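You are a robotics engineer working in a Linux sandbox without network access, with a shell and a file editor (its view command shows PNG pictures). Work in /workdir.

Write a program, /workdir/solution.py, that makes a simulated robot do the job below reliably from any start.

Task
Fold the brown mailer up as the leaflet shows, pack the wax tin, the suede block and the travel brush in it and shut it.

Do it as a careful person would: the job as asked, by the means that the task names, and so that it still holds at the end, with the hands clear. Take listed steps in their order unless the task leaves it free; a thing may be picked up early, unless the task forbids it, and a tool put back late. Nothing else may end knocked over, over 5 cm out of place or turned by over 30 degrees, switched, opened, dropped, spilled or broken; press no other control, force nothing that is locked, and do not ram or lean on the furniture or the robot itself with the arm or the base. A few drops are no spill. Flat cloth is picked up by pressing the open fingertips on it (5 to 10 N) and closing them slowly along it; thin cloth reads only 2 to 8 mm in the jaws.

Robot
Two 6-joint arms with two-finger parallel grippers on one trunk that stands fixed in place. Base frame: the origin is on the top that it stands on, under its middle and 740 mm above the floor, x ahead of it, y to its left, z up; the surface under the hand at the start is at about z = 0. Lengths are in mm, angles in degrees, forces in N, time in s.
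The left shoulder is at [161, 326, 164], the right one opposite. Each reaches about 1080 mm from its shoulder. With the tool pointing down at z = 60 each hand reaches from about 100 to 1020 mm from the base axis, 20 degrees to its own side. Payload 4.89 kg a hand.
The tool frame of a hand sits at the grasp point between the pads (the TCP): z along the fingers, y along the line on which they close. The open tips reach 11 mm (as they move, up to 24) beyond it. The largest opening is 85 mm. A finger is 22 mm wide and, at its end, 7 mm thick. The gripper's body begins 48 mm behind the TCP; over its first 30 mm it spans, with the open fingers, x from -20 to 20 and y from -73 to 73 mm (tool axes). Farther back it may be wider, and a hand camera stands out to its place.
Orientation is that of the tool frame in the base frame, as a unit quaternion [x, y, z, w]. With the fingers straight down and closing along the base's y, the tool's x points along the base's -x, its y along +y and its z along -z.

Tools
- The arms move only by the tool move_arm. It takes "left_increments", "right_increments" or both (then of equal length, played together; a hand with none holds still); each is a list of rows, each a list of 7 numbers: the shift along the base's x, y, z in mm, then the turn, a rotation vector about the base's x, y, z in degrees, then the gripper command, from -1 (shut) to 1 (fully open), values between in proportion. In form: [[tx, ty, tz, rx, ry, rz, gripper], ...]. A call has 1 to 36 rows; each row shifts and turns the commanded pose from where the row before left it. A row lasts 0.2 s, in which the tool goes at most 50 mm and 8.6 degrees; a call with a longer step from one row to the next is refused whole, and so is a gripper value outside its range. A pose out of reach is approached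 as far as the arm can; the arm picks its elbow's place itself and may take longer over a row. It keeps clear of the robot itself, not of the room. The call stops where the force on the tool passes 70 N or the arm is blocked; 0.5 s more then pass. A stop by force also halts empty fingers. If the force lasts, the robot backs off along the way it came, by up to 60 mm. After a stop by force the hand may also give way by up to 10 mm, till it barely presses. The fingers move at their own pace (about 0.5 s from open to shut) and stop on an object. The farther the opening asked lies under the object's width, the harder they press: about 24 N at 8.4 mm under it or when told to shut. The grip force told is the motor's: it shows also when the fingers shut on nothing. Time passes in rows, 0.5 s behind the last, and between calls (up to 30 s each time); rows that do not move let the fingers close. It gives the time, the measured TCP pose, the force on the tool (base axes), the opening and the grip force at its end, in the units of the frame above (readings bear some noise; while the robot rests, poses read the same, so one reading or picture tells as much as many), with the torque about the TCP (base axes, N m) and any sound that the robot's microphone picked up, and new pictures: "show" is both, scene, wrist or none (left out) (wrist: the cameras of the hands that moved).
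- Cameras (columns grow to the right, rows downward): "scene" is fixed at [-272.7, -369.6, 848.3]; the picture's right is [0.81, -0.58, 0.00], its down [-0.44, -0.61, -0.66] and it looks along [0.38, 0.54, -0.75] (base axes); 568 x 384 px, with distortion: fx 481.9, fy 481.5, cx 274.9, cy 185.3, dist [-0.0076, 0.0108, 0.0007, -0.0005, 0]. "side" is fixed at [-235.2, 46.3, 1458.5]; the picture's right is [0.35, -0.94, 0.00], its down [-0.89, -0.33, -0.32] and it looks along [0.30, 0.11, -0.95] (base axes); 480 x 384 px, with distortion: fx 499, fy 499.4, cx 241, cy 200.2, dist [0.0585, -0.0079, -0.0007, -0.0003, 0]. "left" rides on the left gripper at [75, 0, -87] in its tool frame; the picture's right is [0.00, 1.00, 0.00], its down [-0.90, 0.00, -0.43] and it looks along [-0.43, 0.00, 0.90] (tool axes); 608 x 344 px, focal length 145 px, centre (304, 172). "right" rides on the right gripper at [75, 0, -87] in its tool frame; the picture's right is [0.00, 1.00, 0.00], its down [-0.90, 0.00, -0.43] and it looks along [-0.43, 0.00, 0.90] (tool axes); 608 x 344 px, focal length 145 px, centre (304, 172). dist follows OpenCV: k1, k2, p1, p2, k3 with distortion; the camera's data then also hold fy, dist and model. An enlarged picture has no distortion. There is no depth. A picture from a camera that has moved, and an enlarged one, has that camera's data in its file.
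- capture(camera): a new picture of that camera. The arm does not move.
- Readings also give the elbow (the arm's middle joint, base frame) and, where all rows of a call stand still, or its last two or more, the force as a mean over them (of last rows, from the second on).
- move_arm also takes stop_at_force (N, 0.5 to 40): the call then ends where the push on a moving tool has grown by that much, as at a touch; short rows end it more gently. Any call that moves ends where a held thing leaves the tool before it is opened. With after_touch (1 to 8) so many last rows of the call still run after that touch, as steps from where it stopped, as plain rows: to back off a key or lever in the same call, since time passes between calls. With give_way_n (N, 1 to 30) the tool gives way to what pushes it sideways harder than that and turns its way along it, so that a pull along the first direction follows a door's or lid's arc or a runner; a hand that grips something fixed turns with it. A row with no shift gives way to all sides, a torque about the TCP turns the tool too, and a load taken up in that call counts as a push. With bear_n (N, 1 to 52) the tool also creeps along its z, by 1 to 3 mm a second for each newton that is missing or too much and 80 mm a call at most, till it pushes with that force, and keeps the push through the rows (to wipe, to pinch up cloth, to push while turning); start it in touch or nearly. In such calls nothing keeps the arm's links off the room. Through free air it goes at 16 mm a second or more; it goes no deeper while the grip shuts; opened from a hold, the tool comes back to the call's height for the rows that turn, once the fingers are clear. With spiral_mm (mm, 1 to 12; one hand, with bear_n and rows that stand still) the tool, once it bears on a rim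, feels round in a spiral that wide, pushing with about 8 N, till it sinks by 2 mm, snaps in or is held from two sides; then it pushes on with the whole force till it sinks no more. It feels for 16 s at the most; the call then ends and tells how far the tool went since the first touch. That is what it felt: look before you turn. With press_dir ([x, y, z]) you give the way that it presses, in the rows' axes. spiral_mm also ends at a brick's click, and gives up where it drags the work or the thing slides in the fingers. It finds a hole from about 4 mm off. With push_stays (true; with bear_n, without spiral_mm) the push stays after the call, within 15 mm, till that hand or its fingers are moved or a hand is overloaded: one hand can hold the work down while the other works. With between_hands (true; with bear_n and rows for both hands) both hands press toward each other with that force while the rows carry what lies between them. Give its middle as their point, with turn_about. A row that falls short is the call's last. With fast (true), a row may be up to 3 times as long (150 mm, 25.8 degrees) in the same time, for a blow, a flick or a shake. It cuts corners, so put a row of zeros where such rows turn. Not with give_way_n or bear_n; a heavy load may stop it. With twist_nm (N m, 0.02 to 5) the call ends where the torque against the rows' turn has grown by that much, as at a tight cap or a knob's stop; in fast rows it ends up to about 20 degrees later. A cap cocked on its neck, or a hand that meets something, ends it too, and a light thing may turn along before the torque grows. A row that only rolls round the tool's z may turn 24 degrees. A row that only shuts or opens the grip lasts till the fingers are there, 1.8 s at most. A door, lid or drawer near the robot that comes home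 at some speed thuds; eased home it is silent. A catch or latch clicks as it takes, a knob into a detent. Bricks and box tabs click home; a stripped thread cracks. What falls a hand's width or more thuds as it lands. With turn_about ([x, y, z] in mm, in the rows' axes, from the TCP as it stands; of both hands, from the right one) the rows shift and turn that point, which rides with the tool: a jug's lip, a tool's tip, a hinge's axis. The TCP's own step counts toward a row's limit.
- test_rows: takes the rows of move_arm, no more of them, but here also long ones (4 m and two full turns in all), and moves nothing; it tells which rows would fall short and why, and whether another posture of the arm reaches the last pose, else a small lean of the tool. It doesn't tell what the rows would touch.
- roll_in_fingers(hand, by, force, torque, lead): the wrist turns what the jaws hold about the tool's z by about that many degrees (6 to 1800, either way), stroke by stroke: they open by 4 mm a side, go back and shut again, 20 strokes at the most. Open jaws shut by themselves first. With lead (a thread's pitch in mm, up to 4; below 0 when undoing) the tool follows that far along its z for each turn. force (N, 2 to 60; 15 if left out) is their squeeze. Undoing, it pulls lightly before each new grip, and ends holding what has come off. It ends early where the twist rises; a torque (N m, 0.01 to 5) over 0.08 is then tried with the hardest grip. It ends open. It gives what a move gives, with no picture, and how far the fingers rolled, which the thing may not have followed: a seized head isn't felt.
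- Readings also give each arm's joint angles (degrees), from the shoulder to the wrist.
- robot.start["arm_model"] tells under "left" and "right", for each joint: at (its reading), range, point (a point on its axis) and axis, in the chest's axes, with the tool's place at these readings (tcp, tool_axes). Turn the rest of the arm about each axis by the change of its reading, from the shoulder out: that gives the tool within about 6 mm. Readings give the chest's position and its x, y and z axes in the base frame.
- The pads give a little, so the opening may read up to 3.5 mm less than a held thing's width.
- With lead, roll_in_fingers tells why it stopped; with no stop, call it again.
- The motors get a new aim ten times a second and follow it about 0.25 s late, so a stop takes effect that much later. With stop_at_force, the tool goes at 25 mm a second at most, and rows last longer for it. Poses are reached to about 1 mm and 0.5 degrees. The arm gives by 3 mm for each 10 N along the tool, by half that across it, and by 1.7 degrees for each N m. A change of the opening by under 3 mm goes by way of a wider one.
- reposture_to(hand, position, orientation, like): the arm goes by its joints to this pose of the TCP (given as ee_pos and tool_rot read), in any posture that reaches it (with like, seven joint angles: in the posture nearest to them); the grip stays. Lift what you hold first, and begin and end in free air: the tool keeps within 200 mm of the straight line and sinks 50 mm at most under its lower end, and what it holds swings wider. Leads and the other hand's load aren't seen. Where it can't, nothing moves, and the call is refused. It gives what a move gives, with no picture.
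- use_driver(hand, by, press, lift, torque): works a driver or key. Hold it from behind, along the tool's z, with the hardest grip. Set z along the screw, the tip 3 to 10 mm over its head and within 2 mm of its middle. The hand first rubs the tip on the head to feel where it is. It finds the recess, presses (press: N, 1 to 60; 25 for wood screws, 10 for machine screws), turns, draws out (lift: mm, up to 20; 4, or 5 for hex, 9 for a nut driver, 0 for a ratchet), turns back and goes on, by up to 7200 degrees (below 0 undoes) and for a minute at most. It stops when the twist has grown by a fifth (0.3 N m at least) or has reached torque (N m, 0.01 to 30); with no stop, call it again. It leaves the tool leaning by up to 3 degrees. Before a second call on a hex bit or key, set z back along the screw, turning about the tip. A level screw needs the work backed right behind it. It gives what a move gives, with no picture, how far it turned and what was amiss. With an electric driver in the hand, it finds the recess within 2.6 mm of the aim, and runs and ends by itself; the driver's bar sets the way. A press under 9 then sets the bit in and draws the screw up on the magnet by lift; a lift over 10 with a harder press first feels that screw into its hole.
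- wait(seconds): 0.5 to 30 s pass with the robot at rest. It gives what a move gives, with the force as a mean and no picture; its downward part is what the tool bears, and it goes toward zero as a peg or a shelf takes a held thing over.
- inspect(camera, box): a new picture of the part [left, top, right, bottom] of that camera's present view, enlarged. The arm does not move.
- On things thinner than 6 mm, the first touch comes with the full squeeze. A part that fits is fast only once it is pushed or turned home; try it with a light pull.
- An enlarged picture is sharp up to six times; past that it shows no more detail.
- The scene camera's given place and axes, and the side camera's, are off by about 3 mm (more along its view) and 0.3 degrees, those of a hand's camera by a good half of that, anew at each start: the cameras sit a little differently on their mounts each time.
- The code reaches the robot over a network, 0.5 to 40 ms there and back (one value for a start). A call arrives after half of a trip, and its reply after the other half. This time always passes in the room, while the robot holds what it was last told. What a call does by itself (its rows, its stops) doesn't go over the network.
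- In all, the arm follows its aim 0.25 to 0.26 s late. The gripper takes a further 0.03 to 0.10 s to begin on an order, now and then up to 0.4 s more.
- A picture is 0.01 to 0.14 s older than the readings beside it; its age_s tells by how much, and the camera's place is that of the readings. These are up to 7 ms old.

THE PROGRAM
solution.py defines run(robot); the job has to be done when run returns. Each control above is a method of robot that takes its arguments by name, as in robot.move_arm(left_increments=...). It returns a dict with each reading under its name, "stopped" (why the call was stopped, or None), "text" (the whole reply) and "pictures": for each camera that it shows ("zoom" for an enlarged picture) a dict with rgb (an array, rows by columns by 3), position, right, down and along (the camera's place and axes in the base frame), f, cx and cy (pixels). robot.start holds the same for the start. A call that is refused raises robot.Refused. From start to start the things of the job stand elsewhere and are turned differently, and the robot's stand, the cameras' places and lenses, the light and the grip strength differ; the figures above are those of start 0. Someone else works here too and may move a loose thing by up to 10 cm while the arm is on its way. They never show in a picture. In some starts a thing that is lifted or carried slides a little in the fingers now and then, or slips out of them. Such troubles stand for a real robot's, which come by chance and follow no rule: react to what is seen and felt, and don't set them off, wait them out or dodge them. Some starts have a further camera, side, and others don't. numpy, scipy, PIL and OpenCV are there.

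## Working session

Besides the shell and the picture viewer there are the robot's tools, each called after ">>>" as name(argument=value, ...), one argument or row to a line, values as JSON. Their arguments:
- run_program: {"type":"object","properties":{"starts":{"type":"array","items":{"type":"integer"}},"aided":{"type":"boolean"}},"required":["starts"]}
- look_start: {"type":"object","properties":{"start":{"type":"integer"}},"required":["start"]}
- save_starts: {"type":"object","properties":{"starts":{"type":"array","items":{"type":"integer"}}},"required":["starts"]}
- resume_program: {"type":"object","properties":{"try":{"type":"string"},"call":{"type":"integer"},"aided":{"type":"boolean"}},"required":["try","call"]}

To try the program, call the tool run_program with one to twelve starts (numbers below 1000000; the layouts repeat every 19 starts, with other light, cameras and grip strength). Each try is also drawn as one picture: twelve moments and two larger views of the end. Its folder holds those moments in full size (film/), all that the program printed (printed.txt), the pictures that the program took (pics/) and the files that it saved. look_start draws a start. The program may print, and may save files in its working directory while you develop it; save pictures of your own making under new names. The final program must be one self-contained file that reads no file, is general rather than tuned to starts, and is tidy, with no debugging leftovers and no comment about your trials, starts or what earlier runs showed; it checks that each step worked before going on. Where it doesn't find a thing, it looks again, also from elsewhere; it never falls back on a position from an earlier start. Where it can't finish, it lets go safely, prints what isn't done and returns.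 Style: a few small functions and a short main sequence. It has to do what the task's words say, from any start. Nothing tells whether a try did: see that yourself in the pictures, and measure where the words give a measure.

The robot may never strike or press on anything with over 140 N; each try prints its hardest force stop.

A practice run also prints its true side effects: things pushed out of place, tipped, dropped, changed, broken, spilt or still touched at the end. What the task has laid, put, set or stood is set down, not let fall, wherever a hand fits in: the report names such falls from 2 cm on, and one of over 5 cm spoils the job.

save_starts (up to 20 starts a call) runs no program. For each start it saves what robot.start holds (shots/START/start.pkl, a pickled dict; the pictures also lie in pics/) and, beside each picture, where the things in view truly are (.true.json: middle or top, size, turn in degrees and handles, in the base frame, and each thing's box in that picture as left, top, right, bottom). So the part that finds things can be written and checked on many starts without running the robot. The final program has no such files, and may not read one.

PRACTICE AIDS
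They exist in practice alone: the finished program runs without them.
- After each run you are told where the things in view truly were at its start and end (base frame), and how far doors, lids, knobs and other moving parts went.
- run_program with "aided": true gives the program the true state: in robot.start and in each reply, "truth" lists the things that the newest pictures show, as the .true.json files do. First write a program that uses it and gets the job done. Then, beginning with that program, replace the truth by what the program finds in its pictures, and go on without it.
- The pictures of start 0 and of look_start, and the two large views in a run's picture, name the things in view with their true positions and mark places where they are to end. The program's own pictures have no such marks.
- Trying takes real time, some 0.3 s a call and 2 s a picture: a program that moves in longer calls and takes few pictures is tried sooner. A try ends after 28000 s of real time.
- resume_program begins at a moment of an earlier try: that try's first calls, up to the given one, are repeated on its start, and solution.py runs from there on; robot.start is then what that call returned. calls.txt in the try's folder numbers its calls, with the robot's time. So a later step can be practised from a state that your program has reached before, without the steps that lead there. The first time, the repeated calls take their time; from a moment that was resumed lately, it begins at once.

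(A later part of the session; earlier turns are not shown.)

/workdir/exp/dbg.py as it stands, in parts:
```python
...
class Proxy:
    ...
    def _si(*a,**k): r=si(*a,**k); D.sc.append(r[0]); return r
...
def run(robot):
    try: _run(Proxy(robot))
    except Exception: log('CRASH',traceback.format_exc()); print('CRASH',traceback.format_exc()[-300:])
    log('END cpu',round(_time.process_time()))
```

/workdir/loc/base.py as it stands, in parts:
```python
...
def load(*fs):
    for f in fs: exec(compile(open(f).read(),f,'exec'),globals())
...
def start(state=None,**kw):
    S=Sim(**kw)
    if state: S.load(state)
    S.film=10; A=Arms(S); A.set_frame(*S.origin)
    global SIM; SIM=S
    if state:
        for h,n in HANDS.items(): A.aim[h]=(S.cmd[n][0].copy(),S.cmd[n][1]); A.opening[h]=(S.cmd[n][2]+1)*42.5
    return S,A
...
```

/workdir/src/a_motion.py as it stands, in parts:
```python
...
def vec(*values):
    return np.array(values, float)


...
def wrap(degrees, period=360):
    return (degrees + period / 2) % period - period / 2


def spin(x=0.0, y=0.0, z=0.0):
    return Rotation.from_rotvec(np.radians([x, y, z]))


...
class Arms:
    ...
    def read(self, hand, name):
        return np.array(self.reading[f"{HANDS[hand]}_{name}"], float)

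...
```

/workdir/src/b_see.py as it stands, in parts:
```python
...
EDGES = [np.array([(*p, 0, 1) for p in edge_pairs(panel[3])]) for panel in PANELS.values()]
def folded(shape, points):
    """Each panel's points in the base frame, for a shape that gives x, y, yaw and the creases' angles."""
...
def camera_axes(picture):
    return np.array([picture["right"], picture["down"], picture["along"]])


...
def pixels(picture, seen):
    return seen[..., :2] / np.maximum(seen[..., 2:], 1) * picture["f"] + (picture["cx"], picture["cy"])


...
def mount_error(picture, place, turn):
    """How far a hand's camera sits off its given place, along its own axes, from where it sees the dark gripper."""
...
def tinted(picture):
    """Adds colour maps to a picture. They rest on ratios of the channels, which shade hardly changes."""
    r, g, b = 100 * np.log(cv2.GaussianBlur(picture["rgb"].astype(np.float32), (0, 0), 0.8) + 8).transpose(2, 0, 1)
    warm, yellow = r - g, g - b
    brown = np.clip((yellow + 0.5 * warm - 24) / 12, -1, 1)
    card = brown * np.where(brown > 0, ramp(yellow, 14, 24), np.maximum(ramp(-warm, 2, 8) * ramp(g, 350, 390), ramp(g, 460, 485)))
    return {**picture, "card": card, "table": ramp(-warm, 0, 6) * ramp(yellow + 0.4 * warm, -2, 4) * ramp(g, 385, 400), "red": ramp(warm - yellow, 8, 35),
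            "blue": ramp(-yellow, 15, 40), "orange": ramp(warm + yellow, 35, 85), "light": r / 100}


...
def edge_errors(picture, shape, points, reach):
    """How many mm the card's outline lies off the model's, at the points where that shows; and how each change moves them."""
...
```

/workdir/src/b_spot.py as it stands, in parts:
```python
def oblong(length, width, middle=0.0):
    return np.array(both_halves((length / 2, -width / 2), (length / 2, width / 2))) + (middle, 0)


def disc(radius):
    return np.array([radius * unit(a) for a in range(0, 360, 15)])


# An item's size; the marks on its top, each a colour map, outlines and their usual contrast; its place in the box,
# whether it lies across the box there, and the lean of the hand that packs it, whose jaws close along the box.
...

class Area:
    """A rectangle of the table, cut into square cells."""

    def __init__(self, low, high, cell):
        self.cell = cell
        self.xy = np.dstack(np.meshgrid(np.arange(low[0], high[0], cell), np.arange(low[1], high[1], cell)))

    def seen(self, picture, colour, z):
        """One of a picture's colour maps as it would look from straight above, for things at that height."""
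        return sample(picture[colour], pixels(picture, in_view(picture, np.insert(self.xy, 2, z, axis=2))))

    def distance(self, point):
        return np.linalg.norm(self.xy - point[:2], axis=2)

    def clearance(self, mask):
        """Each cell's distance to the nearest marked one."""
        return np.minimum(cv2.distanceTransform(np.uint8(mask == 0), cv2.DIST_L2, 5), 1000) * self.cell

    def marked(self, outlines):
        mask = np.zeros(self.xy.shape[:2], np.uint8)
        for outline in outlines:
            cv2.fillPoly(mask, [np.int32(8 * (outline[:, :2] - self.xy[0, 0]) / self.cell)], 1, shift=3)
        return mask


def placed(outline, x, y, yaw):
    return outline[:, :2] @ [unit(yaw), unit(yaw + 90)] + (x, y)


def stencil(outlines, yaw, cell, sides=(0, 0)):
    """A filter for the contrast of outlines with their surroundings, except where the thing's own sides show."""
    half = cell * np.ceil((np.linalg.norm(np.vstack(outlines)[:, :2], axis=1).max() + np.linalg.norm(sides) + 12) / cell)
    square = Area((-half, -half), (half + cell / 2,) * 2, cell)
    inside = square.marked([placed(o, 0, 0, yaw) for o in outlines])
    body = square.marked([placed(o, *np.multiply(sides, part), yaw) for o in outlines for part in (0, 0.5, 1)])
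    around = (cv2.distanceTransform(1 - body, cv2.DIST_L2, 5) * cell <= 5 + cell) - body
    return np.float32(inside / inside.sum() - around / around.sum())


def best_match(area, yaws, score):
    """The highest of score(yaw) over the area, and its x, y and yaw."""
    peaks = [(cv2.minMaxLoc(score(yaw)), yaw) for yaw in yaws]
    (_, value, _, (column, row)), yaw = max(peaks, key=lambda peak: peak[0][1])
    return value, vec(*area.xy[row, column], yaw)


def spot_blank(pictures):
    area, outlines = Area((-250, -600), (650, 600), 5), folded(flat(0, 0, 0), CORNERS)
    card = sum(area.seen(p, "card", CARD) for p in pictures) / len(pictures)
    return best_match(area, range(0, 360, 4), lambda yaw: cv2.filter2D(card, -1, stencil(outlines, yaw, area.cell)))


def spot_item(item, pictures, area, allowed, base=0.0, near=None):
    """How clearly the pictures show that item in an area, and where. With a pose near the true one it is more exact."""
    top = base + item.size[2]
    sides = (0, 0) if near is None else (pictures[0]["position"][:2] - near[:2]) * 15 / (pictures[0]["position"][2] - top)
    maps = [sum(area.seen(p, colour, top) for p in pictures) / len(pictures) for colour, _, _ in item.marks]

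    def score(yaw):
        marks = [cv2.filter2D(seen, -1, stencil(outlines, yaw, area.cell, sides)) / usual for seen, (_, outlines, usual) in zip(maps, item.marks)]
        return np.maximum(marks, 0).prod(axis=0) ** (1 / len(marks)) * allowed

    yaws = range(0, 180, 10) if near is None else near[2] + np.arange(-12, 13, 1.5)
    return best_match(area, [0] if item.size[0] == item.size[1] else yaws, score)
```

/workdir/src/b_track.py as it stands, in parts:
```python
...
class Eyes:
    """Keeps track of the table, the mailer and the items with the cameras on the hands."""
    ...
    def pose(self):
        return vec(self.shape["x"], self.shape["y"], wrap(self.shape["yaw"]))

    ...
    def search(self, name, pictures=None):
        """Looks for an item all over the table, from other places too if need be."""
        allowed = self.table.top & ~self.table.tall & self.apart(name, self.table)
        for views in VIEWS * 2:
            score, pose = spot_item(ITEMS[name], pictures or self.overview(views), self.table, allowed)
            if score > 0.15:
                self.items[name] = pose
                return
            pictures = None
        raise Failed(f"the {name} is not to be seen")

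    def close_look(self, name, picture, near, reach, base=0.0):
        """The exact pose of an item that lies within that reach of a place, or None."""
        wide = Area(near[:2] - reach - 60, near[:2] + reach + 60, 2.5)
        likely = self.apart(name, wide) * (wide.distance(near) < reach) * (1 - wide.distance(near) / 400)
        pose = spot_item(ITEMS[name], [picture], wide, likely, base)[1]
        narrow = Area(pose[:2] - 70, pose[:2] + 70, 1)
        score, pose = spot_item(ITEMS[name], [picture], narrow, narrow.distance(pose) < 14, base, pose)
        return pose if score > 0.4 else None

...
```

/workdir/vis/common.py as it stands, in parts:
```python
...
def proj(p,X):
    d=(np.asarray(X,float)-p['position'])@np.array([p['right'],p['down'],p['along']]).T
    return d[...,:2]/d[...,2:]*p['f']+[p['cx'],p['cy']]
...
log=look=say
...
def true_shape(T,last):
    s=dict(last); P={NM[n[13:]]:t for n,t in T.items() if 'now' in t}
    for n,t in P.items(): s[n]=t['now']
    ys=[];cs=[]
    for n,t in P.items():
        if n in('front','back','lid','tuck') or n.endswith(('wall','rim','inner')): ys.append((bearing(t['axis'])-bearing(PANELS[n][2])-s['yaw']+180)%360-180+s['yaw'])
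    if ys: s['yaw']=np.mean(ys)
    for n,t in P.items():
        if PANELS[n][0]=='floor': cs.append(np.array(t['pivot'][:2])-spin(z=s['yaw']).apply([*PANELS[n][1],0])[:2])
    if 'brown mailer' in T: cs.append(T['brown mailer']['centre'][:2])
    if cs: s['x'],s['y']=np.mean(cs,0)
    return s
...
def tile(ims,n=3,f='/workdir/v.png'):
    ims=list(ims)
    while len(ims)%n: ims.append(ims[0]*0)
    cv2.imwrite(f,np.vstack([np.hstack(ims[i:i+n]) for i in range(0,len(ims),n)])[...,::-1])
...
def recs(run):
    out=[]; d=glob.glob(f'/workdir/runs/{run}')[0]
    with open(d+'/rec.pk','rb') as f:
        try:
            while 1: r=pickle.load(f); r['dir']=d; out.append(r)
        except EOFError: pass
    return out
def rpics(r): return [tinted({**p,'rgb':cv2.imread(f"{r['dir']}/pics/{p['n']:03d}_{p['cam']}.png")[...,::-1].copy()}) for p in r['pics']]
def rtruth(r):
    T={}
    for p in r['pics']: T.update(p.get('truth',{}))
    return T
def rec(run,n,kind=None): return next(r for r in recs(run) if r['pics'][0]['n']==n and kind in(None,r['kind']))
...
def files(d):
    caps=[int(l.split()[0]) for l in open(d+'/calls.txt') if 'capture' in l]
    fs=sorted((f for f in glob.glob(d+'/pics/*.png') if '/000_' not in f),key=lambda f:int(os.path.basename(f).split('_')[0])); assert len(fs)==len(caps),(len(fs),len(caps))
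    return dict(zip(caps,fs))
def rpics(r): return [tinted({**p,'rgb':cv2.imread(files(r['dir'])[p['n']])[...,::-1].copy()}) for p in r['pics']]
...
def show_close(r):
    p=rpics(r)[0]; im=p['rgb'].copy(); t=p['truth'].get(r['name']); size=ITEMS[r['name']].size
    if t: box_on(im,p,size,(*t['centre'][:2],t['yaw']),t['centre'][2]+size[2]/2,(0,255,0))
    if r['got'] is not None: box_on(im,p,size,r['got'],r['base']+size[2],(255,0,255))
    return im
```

```bash
cd /workdir && python3 - <<'EOF'
s=open('src/b_spot.py').read()
a=s.index('def stencil'); b=s.index('def best_match')
s=s[:a]+'''def stencil(outlines, cell, beside=(), spared=()):
    """A filter for the contrast of outlines with their surroundings. What is beside them counts as part, unless it is spared."""
    half = cell * np.ceil((np.abs(np.vstack([*outlines, *beside, *spared])).max() + 12) / cell)
    square = Area((-half, -half), (half + cell / 2,) * 2, cell)
    inside = square.marked(outlines) | square.marked(beside) & ~square.marked(spared)
    around = (square.clearance(inside) <= 5 + cell) & (inside == 0)
    return np.float32(inside / inside.sum() - around / around.sum())


'''+s[b:]
s=s.replace("stencil(outlines, yaw, area.cell)))","stencil([placed(o, 0, 0, yaw) for o in outlines], area.cell)))")
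a=s.index('def spot_item')
s=s[:a]+'''def spot_item(item, pictures, area, allowed, yaws, base=0.0, near=None):
    """How clearly the pictures show that item in an area, and where. Told a place near it, it also reckons with its sides."""
    top, eye = base + item.size[2], pictures[0]["position"]

    def contrast(seen, yaw, outlines, depth):
        outlines = [placed(o, 0, 0, yaw) for o in outlines]
        sides = [] if near is None else [o + (eye[:2] - near[:2] - o) * d / (eye[2] - top + d) for o in outlines for d in np.linspace(0, depth, 6)]
        return cv2.filter2D(seen, -1, stencil(outlines, area.cell, sides, [placed(item.outline, 0, 0, yaw)]))

    def score(yaw):
        marks = [contrast(seen, yaw, outlines, depth) / usual for seen, (_, outlines, depth, usual) in zip(maps, item.marks)]
        return np.maximum(marks, 0).prod(axis=0) ** (1 / len(marks)) * allowed

    maps = [sum(area.seen(p, mark[0], top) for p in pictures) / len(pictures) for mark in item.marks]
    return best_match(area, [0] if item.size[0] == item.size[1] else yaws, score)
'''
a=s.index("# An item's size"); b=s.index('class Area')
s=s[:a]+'''# An item's size and outline; its marks, each a colour map, outlines on its top, how far they run down its sides and their
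# usual contrast; its place in the box, whether it lies across the box there, and the lean of the hand that packs it.
Item = namedtuple("Item", "size outline marks place across lean")
ITEMS = {
    "wax tin": Item((52, 52, 17), disc(26), [("red", [disc(26)], 17, 0.25), ("light", [disc(20)], 0, 0.6)], (19, -14), False, 0),
    "suede block": Item((58, 27, 16), oblong(58, 27), [("blue", [oblong(32, 27)], 16, 0.5), ("light", [oblong(13, 27, x) for x in (-22.5, 22.5)], 0, 0.4)],
                        (16, 29), False, -10),
    "travel brush": Item((80, 28, 22), oblong(80, 28), [("orange", [oblong(80, 28)], 14, 0.8)], (-33, 1.5), True, 0),
}


'''+s[b:]
open('src/b_spot.py','w').write(s)
s=open('src/b_track.py').read()
s=s.replace("self.table, allowed)\n","self.table, allowed, range(0, 180, 10))\n")
s=s.replace("wide, likely, base)[1]","wide, likely, range(0, 180, 10), base, near)[1]").replace("narrow.distance(pose) < 14, base, pose)","narrow.distance(pose) < 14, pose[2] + np.arange(-12, 13, 1.5), base, pose)")
open('src/b_track.py','w').write(s)
EOF
cd vis && cat > t2.py <<'EOF'
from common import *
import common
from multiprocessing import Pool
exec(os.environ.get('X',''),vars(common))
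SC=[]; _si=common.spot_item
def si(*a,**k): r=_si(*a,**k); SC.append(r[0]); return r
common.spot_item=si
def one(r):
    p=rpics(r)[0]; E=Eyes.__new__(Eyes); E.items=r['items']; SC.clear(); g=E.close_look(r['name'],p,r['near'],r['reach'],r['base']); t=p['truth'].get(r['name']); tag=f"{r['dir'].split('/')[-1][:3]}_{r['dir'].split('start')[-1]}:{p['n']}"
    if g is None or t is None: return r['name'],r['base']>0,None,f'{tag} None {SC[-1]:.2f}'
    to=p['position'][:2]-t['centre'][:2]; to/=np.linalg.norm(to); d=g[:2]-t['centre'][:2]; e=vec(d@to,d@[-to[1],to[0]],0 if r['name']=='wax tin' else wrap(g[2]-t['yaw'],180),SC[-1]*10)
    return r['name'],r['base']>0,e,f'{tag} {e}'
if __name__=='__main__':
    R=[r for run in sorted(glob.glob('/workdir/runs/'+sys.argv[1])) for r in recs(run.split('/')[-1]) if r['kind']=='close' and sys.argv[2] in r['name']]; out=Pool(2).map(one,R)
    for n in ITEMS:
        for held in(False,True):
            o=[x for x in out if x[:2]==(n,held)]; e=np.array([x[2] for x in o if x[2] is not None])
            if len(e): print(n,'held' if held else '',len(o),'mean',e.mean(0),'sd',e.std(0),'minsc',e[:,3].min().round(1),'|',*[x[3] for x in o if x[2] is None or np.abs(x[2][:3]).max()>float(os.environ.get('LIM',4))])
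EOF
python3 t2.py '033*' ''
```

```text
wax tin  12 mean [0.9 0.4 0.  9.2] sd [1.4 1.  0.  1. ] minsc 7.8 |
wax tin held 6 mean [ 0.9 -0.1  0.   9.7] sd [3.8 0.5 0.  1.7] minsc 7.4 | 033_8:14 [-7.4 -0.5  0.   7.4]
suede block  21 mean [ 1.3 -0.5  0.7  7. ] sd [1.8 1.1 1.2 1.2] minsc 5.3 | 033_14:9 [ 4.4 -2.2  1.   8.1] 033_14:251 None 0.00 033_14:280 None 0.00 033_14:309 None 0.00 033_14:338 None 0.00 033_14:367 None 0.00 033_7:22 [ 4.  -1.9  1.5  8.4]
suede block held 6 mean [ 3.7 -0.   0.1  7.4] sd [1.5 0.8 2.2 1.8] minsc 4.3 | 033_14:14 [ 5.1  1.5 -3.   4.3] 033_3:13 None 0.34 033_7:27 [ 5.5 -0.4  1.   7.5]
travel brush  6 mean [ 3.7 -0.1 -1.2  6.7] sd [2.6 1.4 1.5 1.5] minsc 4.1 | 033_3:239 [ 8.9  0.7 -3.   4.1]
travel brush held 3 mean [ 0.9 -0.6  2.   7.2] sd [1.1 0.6 1.9 0.6] minsc 6.5 | 033_3:234 [ 1.6 -0.1  4.5  6.5]
```

```bash
cd /workdir/vis && cat > v2.py <<'EOF'
from common import *
ims=[]
for a in sys.argv[1:]:
    run,n=a.split(':'); r=rec(run.replace('_','_start'),int(n),'close'); E=Eyes.__new__(Eyes); E.items=r['items']; p=rpics(r)[0]; r['got']=E.close_look(r['name'],p,r['near'],r['reach'],r['base'])
    t=p['truth'].get(r['name']); c=np.clip(proj(p,t['centre'] if t else [*r['near'][:2],0]).astype(int),(80,60),(528,284))
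    ims.append(cv2.resize(show_close(r)[c[1]-60:c[1]+60,c[0]-80:c[0]+80],None,fx=2.5,fy=2.5,interpolation=cv2.INTER_CUBIC))
tile(ims,3)
EOF
python3 v2.py 033_8:14 033_3:13 033_3:239 033_7:22 033_14:9 033_14:14
```

```text
(no output)
```

View /workdir/v.png

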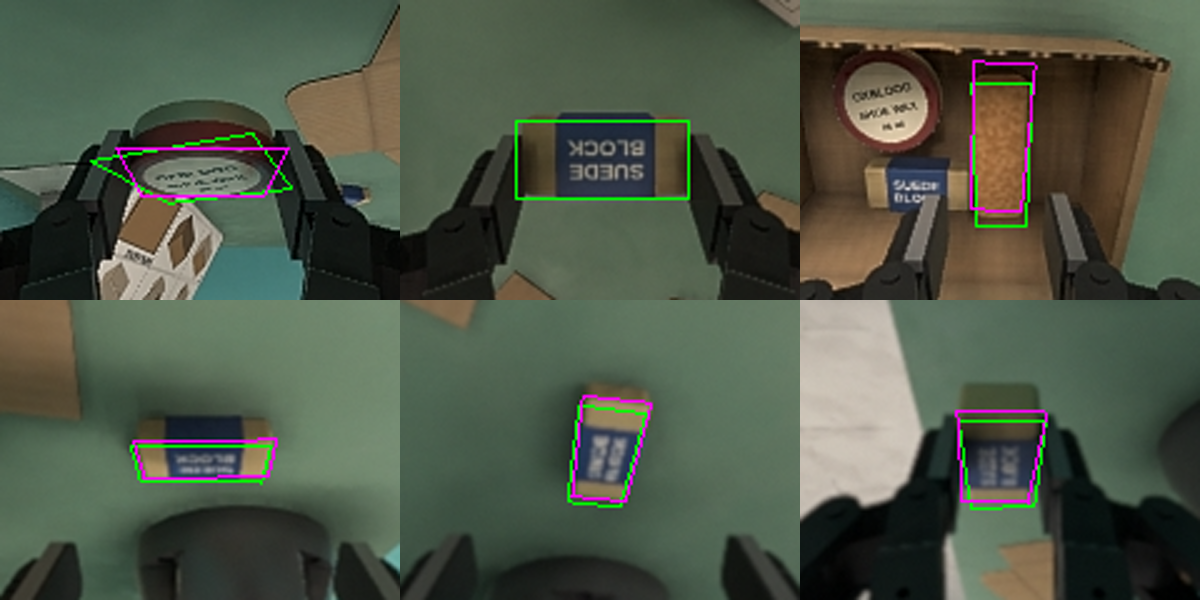

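```bash
cd /workdir && sed -i 's/("red", \[disc(26)\], 17, 0.25)/("red", [disc(26)], 8, 0.25)/' src/b_spot.py && cd vis && python3 t2.py '033*' tin; for m in "ramp(w+y,50,90)" "ramp(w+y,55,80)" "ramp(w+y+.2*(r-480),35,95)" "ramp(w+y+.4*(r-480),35,105)" "ramp(2*w+.3*(r-480),35,95)"; do echo $m; X="_t=tinted
def tinted(p):
    r,g,b=100*np.log(cv2.GaussianBlur(p['rgb'].astype(np.float32),(0,0),.8)+8).transpose(2,0,1); w,y=r-g,g-b; return {**_t(p),'orange':$m}" LIM=3 python3 t2.py '033*' brush; done; for d in 10 13; do X="ITEMS['suede block'].marks[0]=('blue',[oblong(32,27)],$d,.5)" python3 t2.py '033*' block | sed 's/033_14:[0-9]* None 0.00//g'; done; X="ITEMS['suede block'].marks[1]=('light',[oblong(13, 27, x) for x in (-22.5, 22.5)],8,.4)" python3 t2.py '033*' block | sed 's/033_14:[0-9]* None 0.00//g'
```

```text
wax tin  12 mean [1.  0.4 0.  9.5] sd [1.4 1.  0.  1.1] minsc 7.9 |
wax tin held 6 mean [ 3.3 -0.1  0.  10.2] sd [1.6 0.5 0.  1.7] minsc 7.9 | 033_8:14 [ 6.6 -0.4  0.   7.9]
ramp(w+y,50,90)
travel brush  6 mean [ 3.6  0.  -1.2  5.5] sd [2.6 1.5 1.5 0.4] minsc 4.9 | 033_3:31 [ 3.9 -1.6 -1.5  5.9] 033_3:230 [ 4.  -1.5  0.   6.1] 033_3:239 [ 7.9  0.7 -3.   5.2] 033_7:36 [ 1.5  2.8 -3.5  4.9] 033_7:45 [4.8 0.6 0.  5.5]
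travel brush held 3 mean [ 3.3 -0.2 -0.5  5.7] sd [0.8 0.9 0.7 0.5] minsc 5.1 | 033_3:234 [3.1 0.9 0.  6.1] 033_7:40 [ 4.3 -0.1  0.   5.1]
ramp(w+y,55,80)
travel brush  6 mean [ 2.9  0.  -0.5  7. ] sd [1.7 1.6 2.  0.6] minsc 5.9 | 033_3:31 [ 3.9 -1.6  2.   7.4] 033_3:230 [ 4.  -1.5  0.5  7.7] 033_3:239 [ 3.4  0.8 -3.   6.8] 033_7:36 [ 1.5  2.8 -3.5  5.9] 033_7:45 [4.8 0.6 0.5 6.9]
travel brush held 3 mean [ 4.1 -0.6  0.7  7.3] sd [2.3 0.6 1.8 0.8] minsc 6.2 | 033_7:40 [ 7.3 -0.1  0.5  6.2]
ramp(w+y+.2*(r-480),35,95)
travel brush  6 mean [ 2.5 -0.  -1.2  6.6] sd [1.5 1.5 1.2 0.7] minsc 5.6 | 033_3:31 [ 3.9 -1.6 -1.5  7.1] 033_3:230 [ 3.  -1.5  0.   7.5] 033_3:239 [ 3.9  0.8 -1.5  5.8] 033_7:36 [ 2.5  2.6 -3.5  6.9]
travel brush held 3 mean [ 2.3 -0.6  0.5  5.8] sd [2.5 1.  0.7 0.2] minsc 5.6 | 033_3:234 [5.6 0.9 1.5 5.8]
ramp(w+y+.4*(r-480),35,105)
travel brush  6 mean [ 1.   0.1 -1.   6.6] sd [2.6 1.6 1.3 0.4] minsc 5.9 | 033_3:230 [ 3.  -1.5  0.   7. ] 033_7:36 [-3.6  2.7 -3.5  6.9]
travel brush held 3 mean [ 2.1 -0.9  0.5  4.9] sd [2.7 1.4 0.7 0.2] minsc 4.6 | 033_3:234 [5.6 0.9 0.  5.2]
ramp(2*w+.3*(r-480),35,95)
travel brush  6 mean [ 1.  -0.3 -1.1  5.2] sd [3.5 2.2 1.4 0.8] minsc 4.3 | 033_3:31 [ 3.9 -1.6 -1.5  4.3] 033_3:230 [ 4.1 -2.5  0.5  4.7] 033_7:36 [-5.5  3.  -3.5  5.3] 033_7:45 None 0.40
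travel brush held 3 mean [6.6 0.9 3.  4.2] sd [0. 0. 0. 0.] minsc 4.2 | 033_3:26 None 0.31 033_3:234 [6.6 0.9 3.  4.2] 033_7:40 None 0.29
suede block  21 mean [ 1.5 -0.4  0.6  7.2] sd [2.  0.9 0.9 1.3] minsc 5.5 | 033_14:9 [ 4.4 -2.2 -0.5  8. ]      033_7:22 [ 5.  -1.9  0.   8.9]
suede block held 6 mean [ 4.8 -0.  -1.   7.5] sd [2.5 0.9 1.4 1.7] minsc 4.5 | 033_14:14 [ 5.1  1.5 -3.   4.5] 033_3:13 None 0.34 033_7:27 [ 9.5 -0.4  1.   7.4]
suede block  21 mean [ 1.3 -0.5  0.7  7.1] sd [1.8 0.9 1.  1.3] minsc 5.4 | 033_14:9 [ 4.4 -2.2  1.   8. ]      033_7:22 [ 4.  -1.9  1.5  8.7]
suede block held 6 mean [ 3.9 -0.   0.4  7.5] sd [1.8 0.8 2.1 1.8] minsc 4.4 | 033_14:14 [ 5.1  1.5 -3.   4.4] 033_3:13 None 0.34 033_7:27 [ 6.5 -0.4  1.   7.8]
suede block  21 mean [-0.1 -0.5  0.4  6.8] sd [2.4 1.1 1.4 1.4] minsc 4.4 | 033_14:245 [-5.3  0.3  0.   5. ] 033_14:249 [-4.2  1.3 -3.5  4.4]     
suede block held 6 mean [ 7.7 -0.6 10.1  7.5] sd [10.7  0.9 25.7  1.8] minsc 4.1 | 033_14:14 [ 4.   0.5 -9.   4.1] 033_3:13 None 0.34 033_7:27 [29.  -2.  61.   7.4]
```

```bash
cd /workdir/vis && cat > t3.py <<'EOF'
from common import *
for run in sys.argv[1:]:
    data={'left':[],'right':[]}; last=None
    for r in recs(run):
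        if r['kind']!='follow': continue
        last=ts=true_shape(rtruth(r),last or r['seen'])
        if 'brown mailer' in rtruth(r):
            for p in rpics(r): data[p['cam']].append((ts,p))
    for cam,ds in data.items():
      for n in (3,6):
        m=np.zeros(n); sp=vec(3,3,3,.4,.4,.4)[:n]
        for near in (3,2,1.2):
            E=[];J=[]
            for ts,p in ds:
                def moved(m):
                    M=camera_axes(p); P=np.vstack(folded(ts,EDGES))-p['position']-m[:3]@M
                    return (spin(*(m[3:]@M)).inv().apply(P) if n>3 else P)+p['position']
                e,j=edge_errors(p,ts,np.array([moved(m),*(moved(m+.1*d) for d in np.eye(n))]),10); E.append(e); J.append(j*10)
            e=np.concatenate(E); J=np.vstack(J); w=J.T/(1+(e/near)**2)**2/16
            m=m+np.linalg.solve(w@J+np.diag(sp**-2.),w@e-m/sp**2)
        print(run,cam,m.round(2).tolist(),end=' | ' if n==3 else '\n')
EOF
python3 t3.py 033_start3 033_start7 033_start8 033_start14; head -qn1 ../runs/033*/log.txt
```

```text
033_start3 left [-0.04, 0.34, 0.7] | 033_start3 left [-1.21, -0.06, 0.4, -0.12, 0.19, 0.18]
033_start3 right [-0.09, 1.68, 0.7] | 033_start3 right [-1.03, 0.34, 1.19, -0.27, 0.17, 0.16]
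033_start7 left [0.97, 1.12, 1.42] | 033_start7 left [-0.21, 0.64, 0.96, -0.08, 0.16, 0.02]
033_start7 right [1.04, 2.09, -0.34] | 033_start7 right [0.73, -0.96, -0.32, -0.43, 0.04, 0.23]
033_start8 left [0.31, -0.02, -1.31] | 033_start8 left [0.27, -0.31, -1.35, -0.08, 0.01, -0.04]
033_start8 right [0.47, 0.2, -0.45] | 033_start8 right [-0.13, -0.34, -0.59, -0.14, 0.11, -0.07]
033_start14 left [-0.05, 0.95, 0.58] | 033_start14 left [-0.08, 0.41, 0.44, -0.1, 0.01, -0.07]
033_start14 right [-0.27, 1.71, 0.3] | 033_start14 right [0.01, 1.1, 0.24, -0.15, -0.01, -0.12]
0 mount {-1: array([-0.3,  0.3,  0.3]), 1: array([ 0.3, -1. , -4. ])}
0 mount {-1: array([ 0. , -1.3, -2.7]), 1: array([ 1.7,  0. , -2. ])}
0 mount {-1: array([ 0. , -1. ,  0.3]), 1: array([ 0.7, -0.3,  1.7])}
0 mount {-1: array([ 2. ,  1. , -0.3]), 1: array([0.7, 0. , 0.3])}
```

```bash
cd /workdir && sed -i 's/ \* picture\["f"\] + (picture\["cx"\], picture\["cy"\])$/ * picture["f"] + (picture["cx"] - 0.5, picture["cy"] - 0.5)/' src/b_see.py && grep -n '"cx"' src/*.py && cd vis && cat >> common.py <<'EOF'
@functools.lru_cache(None)
def remount(d,cam):
    old=eval(open(d+'/log.txt').readline().split('mount ')[1].replace('array','np.array'))[-1 if cam=='left' else 1]
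    j=json.load(open(f'{d}/pics/000_{cam}.json')); j=j.get('camera',j) if isinstance(j.get('camera'),dict) else j
    p={k:np.array(j[k]) for k in('position','right','down','along','f','cx','cy')}; p['rgb']=cv2.imread(f'{d}/pics/000_{cam}.png')[...,::-1].copy()
    M=camera_axes(p); T=Rotation.from_matrix(M.T@np.array([[0,1,0],[-.9026,0,-.4305],[-.4305,0,.9026]]))
    return mount_error(p,p['position']-T.apply([75,0,-87]),T)-old
def rpics(r): return [tinted({**p,'position':p['position']+(remount(r['dir'],p['cam'])@camera_axes(p) if '/033' in r['dir'] else 0),'rgb':cv2.imread(files(r['dir'])[p['n']])[...,::-1].copy()}) for p in r['pics']]
EOF
cat ../runs/033_start3/pics/000_left.json | tr -d ' \n' | cut -c1-400; python3 - <<'EOF'
from common import *
st=pickle.load(open('/workdir/shots/3/start.pkl','rb')); p=st['pictures']['left']; T=Rotation.from_quat(st['left_tool_rot']); np.set_printoptions(precision=4)
print(T.inv().apply(p['position']-np.array(st['left_ee_pos'])),T.inv().apply(camera_axes(p)))
print([remount(f'/workdir/runs/033_start{s}',c).round(1).tolist() for s in (3,7,8,14) for c in('left','right')])
EOF
```

```text
src/b_see.py:71:    return seen[..., :2] / np.maximum(seen[..., 2:], 1) * picture["f"] + (picture["cx"] - 0.5, picture["cy"] - 0.5)
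{"position":[474.3,114.8,393.4],"right":[0.0007,1.0,0.0006],"down":[0.9035,-0.0009,0.4287],"along":[0.4287,0.0002,-0.9035],"f":145.4,"cx":304.0,"cy":172.0,"age_s":0.075}
[ 74.8  -0.9 -86.6] [[-0.0007  1.     -0.0006]
 [-0.9035 -0.0009 -0.4287]
 [-0.4287  0.0002  0.9035]]
[[-1.0, -0.7, 0.0], [-1.0, -0.7, -0.7], [-0.7, -1.0, 0.0], [0.3, -0.0, -0.7], [-1.0, -1.0, -0.0], [0.3, -1.0, -1.0], [0.3, -0.3, 0.4], [-1.0, 0.7, -0.3]]
```

```bash
cd /workdir/vis && cat >> common.py <<'EOF'
@functools.lru_cache(None)
def remount(d,cam):
    old=eval(open(d+'/log.txt').readline().split('mount ')[1].replace('array','np.array'))[-1 if cam=='left' else 1]
    st=pickle.load(open(f"/workdir/shots/{d.split('start')[-1]}/start.pkl",'rb'))
    return mount_error(st['pictures'][cam],np.array(st[cam+'_ee_pos']),Rotation.from_quat(st[cam+'_tool_rot']))-old
EOF
python3 t3.py 033_start3 033_start7 033_start8 033_start14 | sed 's/033_start//g';  python3 t2.py '033*' '' | sed 's/033_14:[0-9]* None 0.00//g'
```

```text
3 left [-0.35, 0.44, 1.2] | 3 left [-1.22, 0.22, 1.09, -0.08, 0.13, 0.2]
3 right [-0.27, 1.11, 0.58] | 3 right [-0.87, 0.08, 0.8, -0.2, 0.1, 0.09]
7 left [0.38, 0.23, 0.84] | 7 left [-0.58, 0.41, 0.71, 0.03, 0.12, 0.05]
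7 right [0.49, 1.44, -0.22] | 7 right [0.57, -1.17, -0.62, -0.31, -0.03, 0.22]
8 left [-0.27, 0.06, -0.65] | 8 left [-0.13, 0.0, -0.63, -0.02, -0.02, 0.0]
8 right [-0.03, -0.26, -0.26] | 8 right [-0.12, -0.32, -0.35, -0.04, 0.02, -0.07]
14 left [-0.38, 0.82, 0.99] | 14 left [-0.12, 0.73, 1.07, -0.0, -0.03, -0.06]
14 right [-0.66, 1.26, 0.35] | 14 right [0.12, 1.27, 0.08, -0.03, -0.11, -0.16]
wax tin  12 mean [0.8 0.2 0.  9.4] sd [1.6 1.  0.  1.1] minsc 7.7 | 033_14:208 [ 4.4  1.3  0.  11.2]
wax tin held 6 mean [ 3.5 -0.1  0.  10.1] sd [2.5 0.5 0.  1.6] minsc 8.0 | 033_14:203 [ 5.3  0.8  0.  11.8] 033_8:14 [ 8.1 -0.4  0.   8. ]
suede block  21 mean [ 0.9 -0.9  0.8  7. ] sd [1.8 1.  1.2 1.2] minsc 5.2 |     
suede block held 6 mean [ 3.5 -0.   0.4  7.4] sd [1.6 0.8 2.1 1.9] minsc 4.3 | 033_14:14 [ 5.1  1.5 -3.   4.3] 033_3:13 None 0.34 033_7:27 [ 4.5 -0.4  1.   7.6]
travel brush  6 mean [ 2.8 -0.3 -1.2  6.7] sd [2.2 1.7 1.5 1.5] minsc 4.1 | 033_3:239 [ 7.4  0.7 -3.   4.1]
travel brush held 3 mean [ 0.8 -0.6  1.5  7.2] sd [1.7 0.6 1.2 0.6] minsc 6.5 |
```

```bash
cd /workdir && sed -i 's/"orange": ramp(warm + yellow, 35, 85)/"orange": ramp(warm + yellow + (r - 480) \/ 5, 35, 95)/' src/b_see.py && cd vis && cat > t4.py <<'EOF'
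from t2 import *
def false(r):
    p=rpics(r)[0]; out={}
    for name in ITEMS:
        near=r['near']; t=p['truth'].get(name); wide=Area(near[:2]-190,near[:2]+190,2.5); ok=(wide.distance(near)<130)*(wide.distance(t['centre'])>60 if t else 1)
        for o,q in r['items'].items():
            if o!=name: ok=ok*(wide.distance(q)>24)
        pose=spot_item(ITEMS[name],[p],wide,ok,range(0,180,10),0,near)[1]; n=Area(pose[:2]-70,pose[:2]+70,1)
        out[name]=(round(spot_item(ITEMS[name],[p],n,n.distance(pose)<14,pose[2]+np.arange(-12,13,3),0,pose)[0],2),f"{r['dir'].split('start')[-1]}:{p['n']}")
    return out
if __name__=='__main__':
    R=[r for run in sorted(glob.glob('/workdir/runs/'+sys.argv[1])) for r in recs(run.split('/')[-1]) if r['kind']=='close' and r['base']==0]; out=Pool(2).map(false,R)
    for n in ITEMS: print(n,sorted((o[n] for o in out),reverse=True)[:8])
EOF
python3 t4.py '033*'; sed -n 1,40p s4.py
```

```text
wax tin [(0.37, '14:251'), (0.17, '14:235'), (0.15, '3:239'), (0.15, '3:227'), (0.11, '3:218'), (0.09, '3:18'), (0.08, '14:9'), (0.07, '14:243')]
suede block [(0.0, '8:9'), (0.0, '8:32'), (0.0, '8:22'), (0.0, '8:19'), (0.0, '7:9'), (0.0, '7:45'), (0.0, '7:36'), (0.0, '7:32')]
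travel brush [(0.37, '14:198'), (0.36, '3:227'), (0.35, '14:219'), (0.34, '3:218'), (0.33, '3:215'), (0.31, '3:239'), (0.28, '3:9'), (0.28, '14:233')]
from common import *
import common
class FakeArms:
    def set_frame(s,*a): pass
ims=[]
for s in(19,20,27,30,31,32,33,35):
    L=LAY[str(s%19)]; run=f'031_start{s}'; k=kp(run,1); E=Eyes.__new__(Eyes); E.arms=FakeArms(); E.items={}; m={}
    m={h:vec(0,0,0) for h in HANDS}
    ps=[{**p,'position':p['position']+m[p['hand']]@camera_axes(p)} for p in pics_of(k)+pics_of(kp(run,2))]; t=time.time()
    E.overview=lambda v:ps; sc=[]; si=spot_item
    def spy(it,p,area,allowed,*a):
        r=si(it,p,area,allowed,*a); sc.append((r[0],si(it,p,area,allowed&(area.distance(r[1])>40))[0])); return r
    common.spot_item=spy; E.survey(); common.spot_item=si; e=E.pose()-L['box']
    print(s,e,E.table.edge,len(E.table.standing),*(f"| {a:.2f} x{b:.2f} {(E.items[n]-L[k])[:2].round().astype(int)}" for (a,b),n,k in zip(sc,ITEMS,('tin','block','brush'))),f'{time.time()-t:.1f}s')
    T=E.table; im=np.dstack([T.marked(folded(E.shape,CORNERS))*200,T.top*80+np.max([T.seen(p,'table',0) for p in ps],0)*100,T.tall*255]).astype(np.uint8); ims.append(im[::-1])
tile(ims,8)
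```

```bash
cd /workdir/vis && sed -i 's/def spy(it,p,area,allowed,\*a):/def spy(it,p,area,allowed,*a):/; s/allowed&(area.distance(r\[1\])>40))\[0\]/allowed\&(area.distance(r[1])>40),*a)[0]/' s4.py && python3 s4.py; sed -i 's/\[oblong(80, 28)\], 14, 0.8)/[oblong(80, 28)], 14, 0.75)/' ../src/b_spot.py
```

```text
19 [ 0.5 -0.2 -0.2] 680 135 | 0.36 x0.06 [2 3] | 0.23 x0.02 [-1 -5] | 0.55 x0.25 [ 1 -4] 2.7s
20 [ 1.5 -2.3  0.3] 680 290 | 0.41 x0.08 [4 6] | 0.25 x0.00 [ 1 -4] | 0.70 x0.29 [1 3] 2.4s
27 [ 1.8  4.9 -0.5] 675 195 | 0.50 x0.06 [ 1 10] | 0.37 x0.01 [4 4] | 0.40 x0.14 [-2 10] 2.7s
30 [-0.9 -0.2  0.5] 320 0 | 0.54 x0.05 [-2 -7] | 0.29 x0.00 [-3 -6] | 0.73 x0.29 [ 3 -4] 2.8s
31 [-0.9 -0.9 -0.1] 670 190 | 0.54 x0.11 [3 8] | 0.42 x0.00 [-4 -5] | 0.48 x0.18 [3 5] 2.8s
32 [-1.5  0.3 -0.5] 675 225 | 0.54 x0.06 [0 1] | 0.33 x0.00 [ 0 -2] | 0.50 x0.24 [-2 -2] 2.6s
33 [ 1.3 -1.4 -0.7] 320 0 | 0.48 x0.12 [  8 -11] | 0.38 x0.07 [1 1] | 0.56 x0.18 [ 3 -4] 2.8s
35 [ 1.2  1.7 -0.4] 280 0 | 0.33 x0.01 [ 5 -1] | 0.36 x0.01 [6 9] | 0.60 x0.21 [ 2 -2] 2.7s
```

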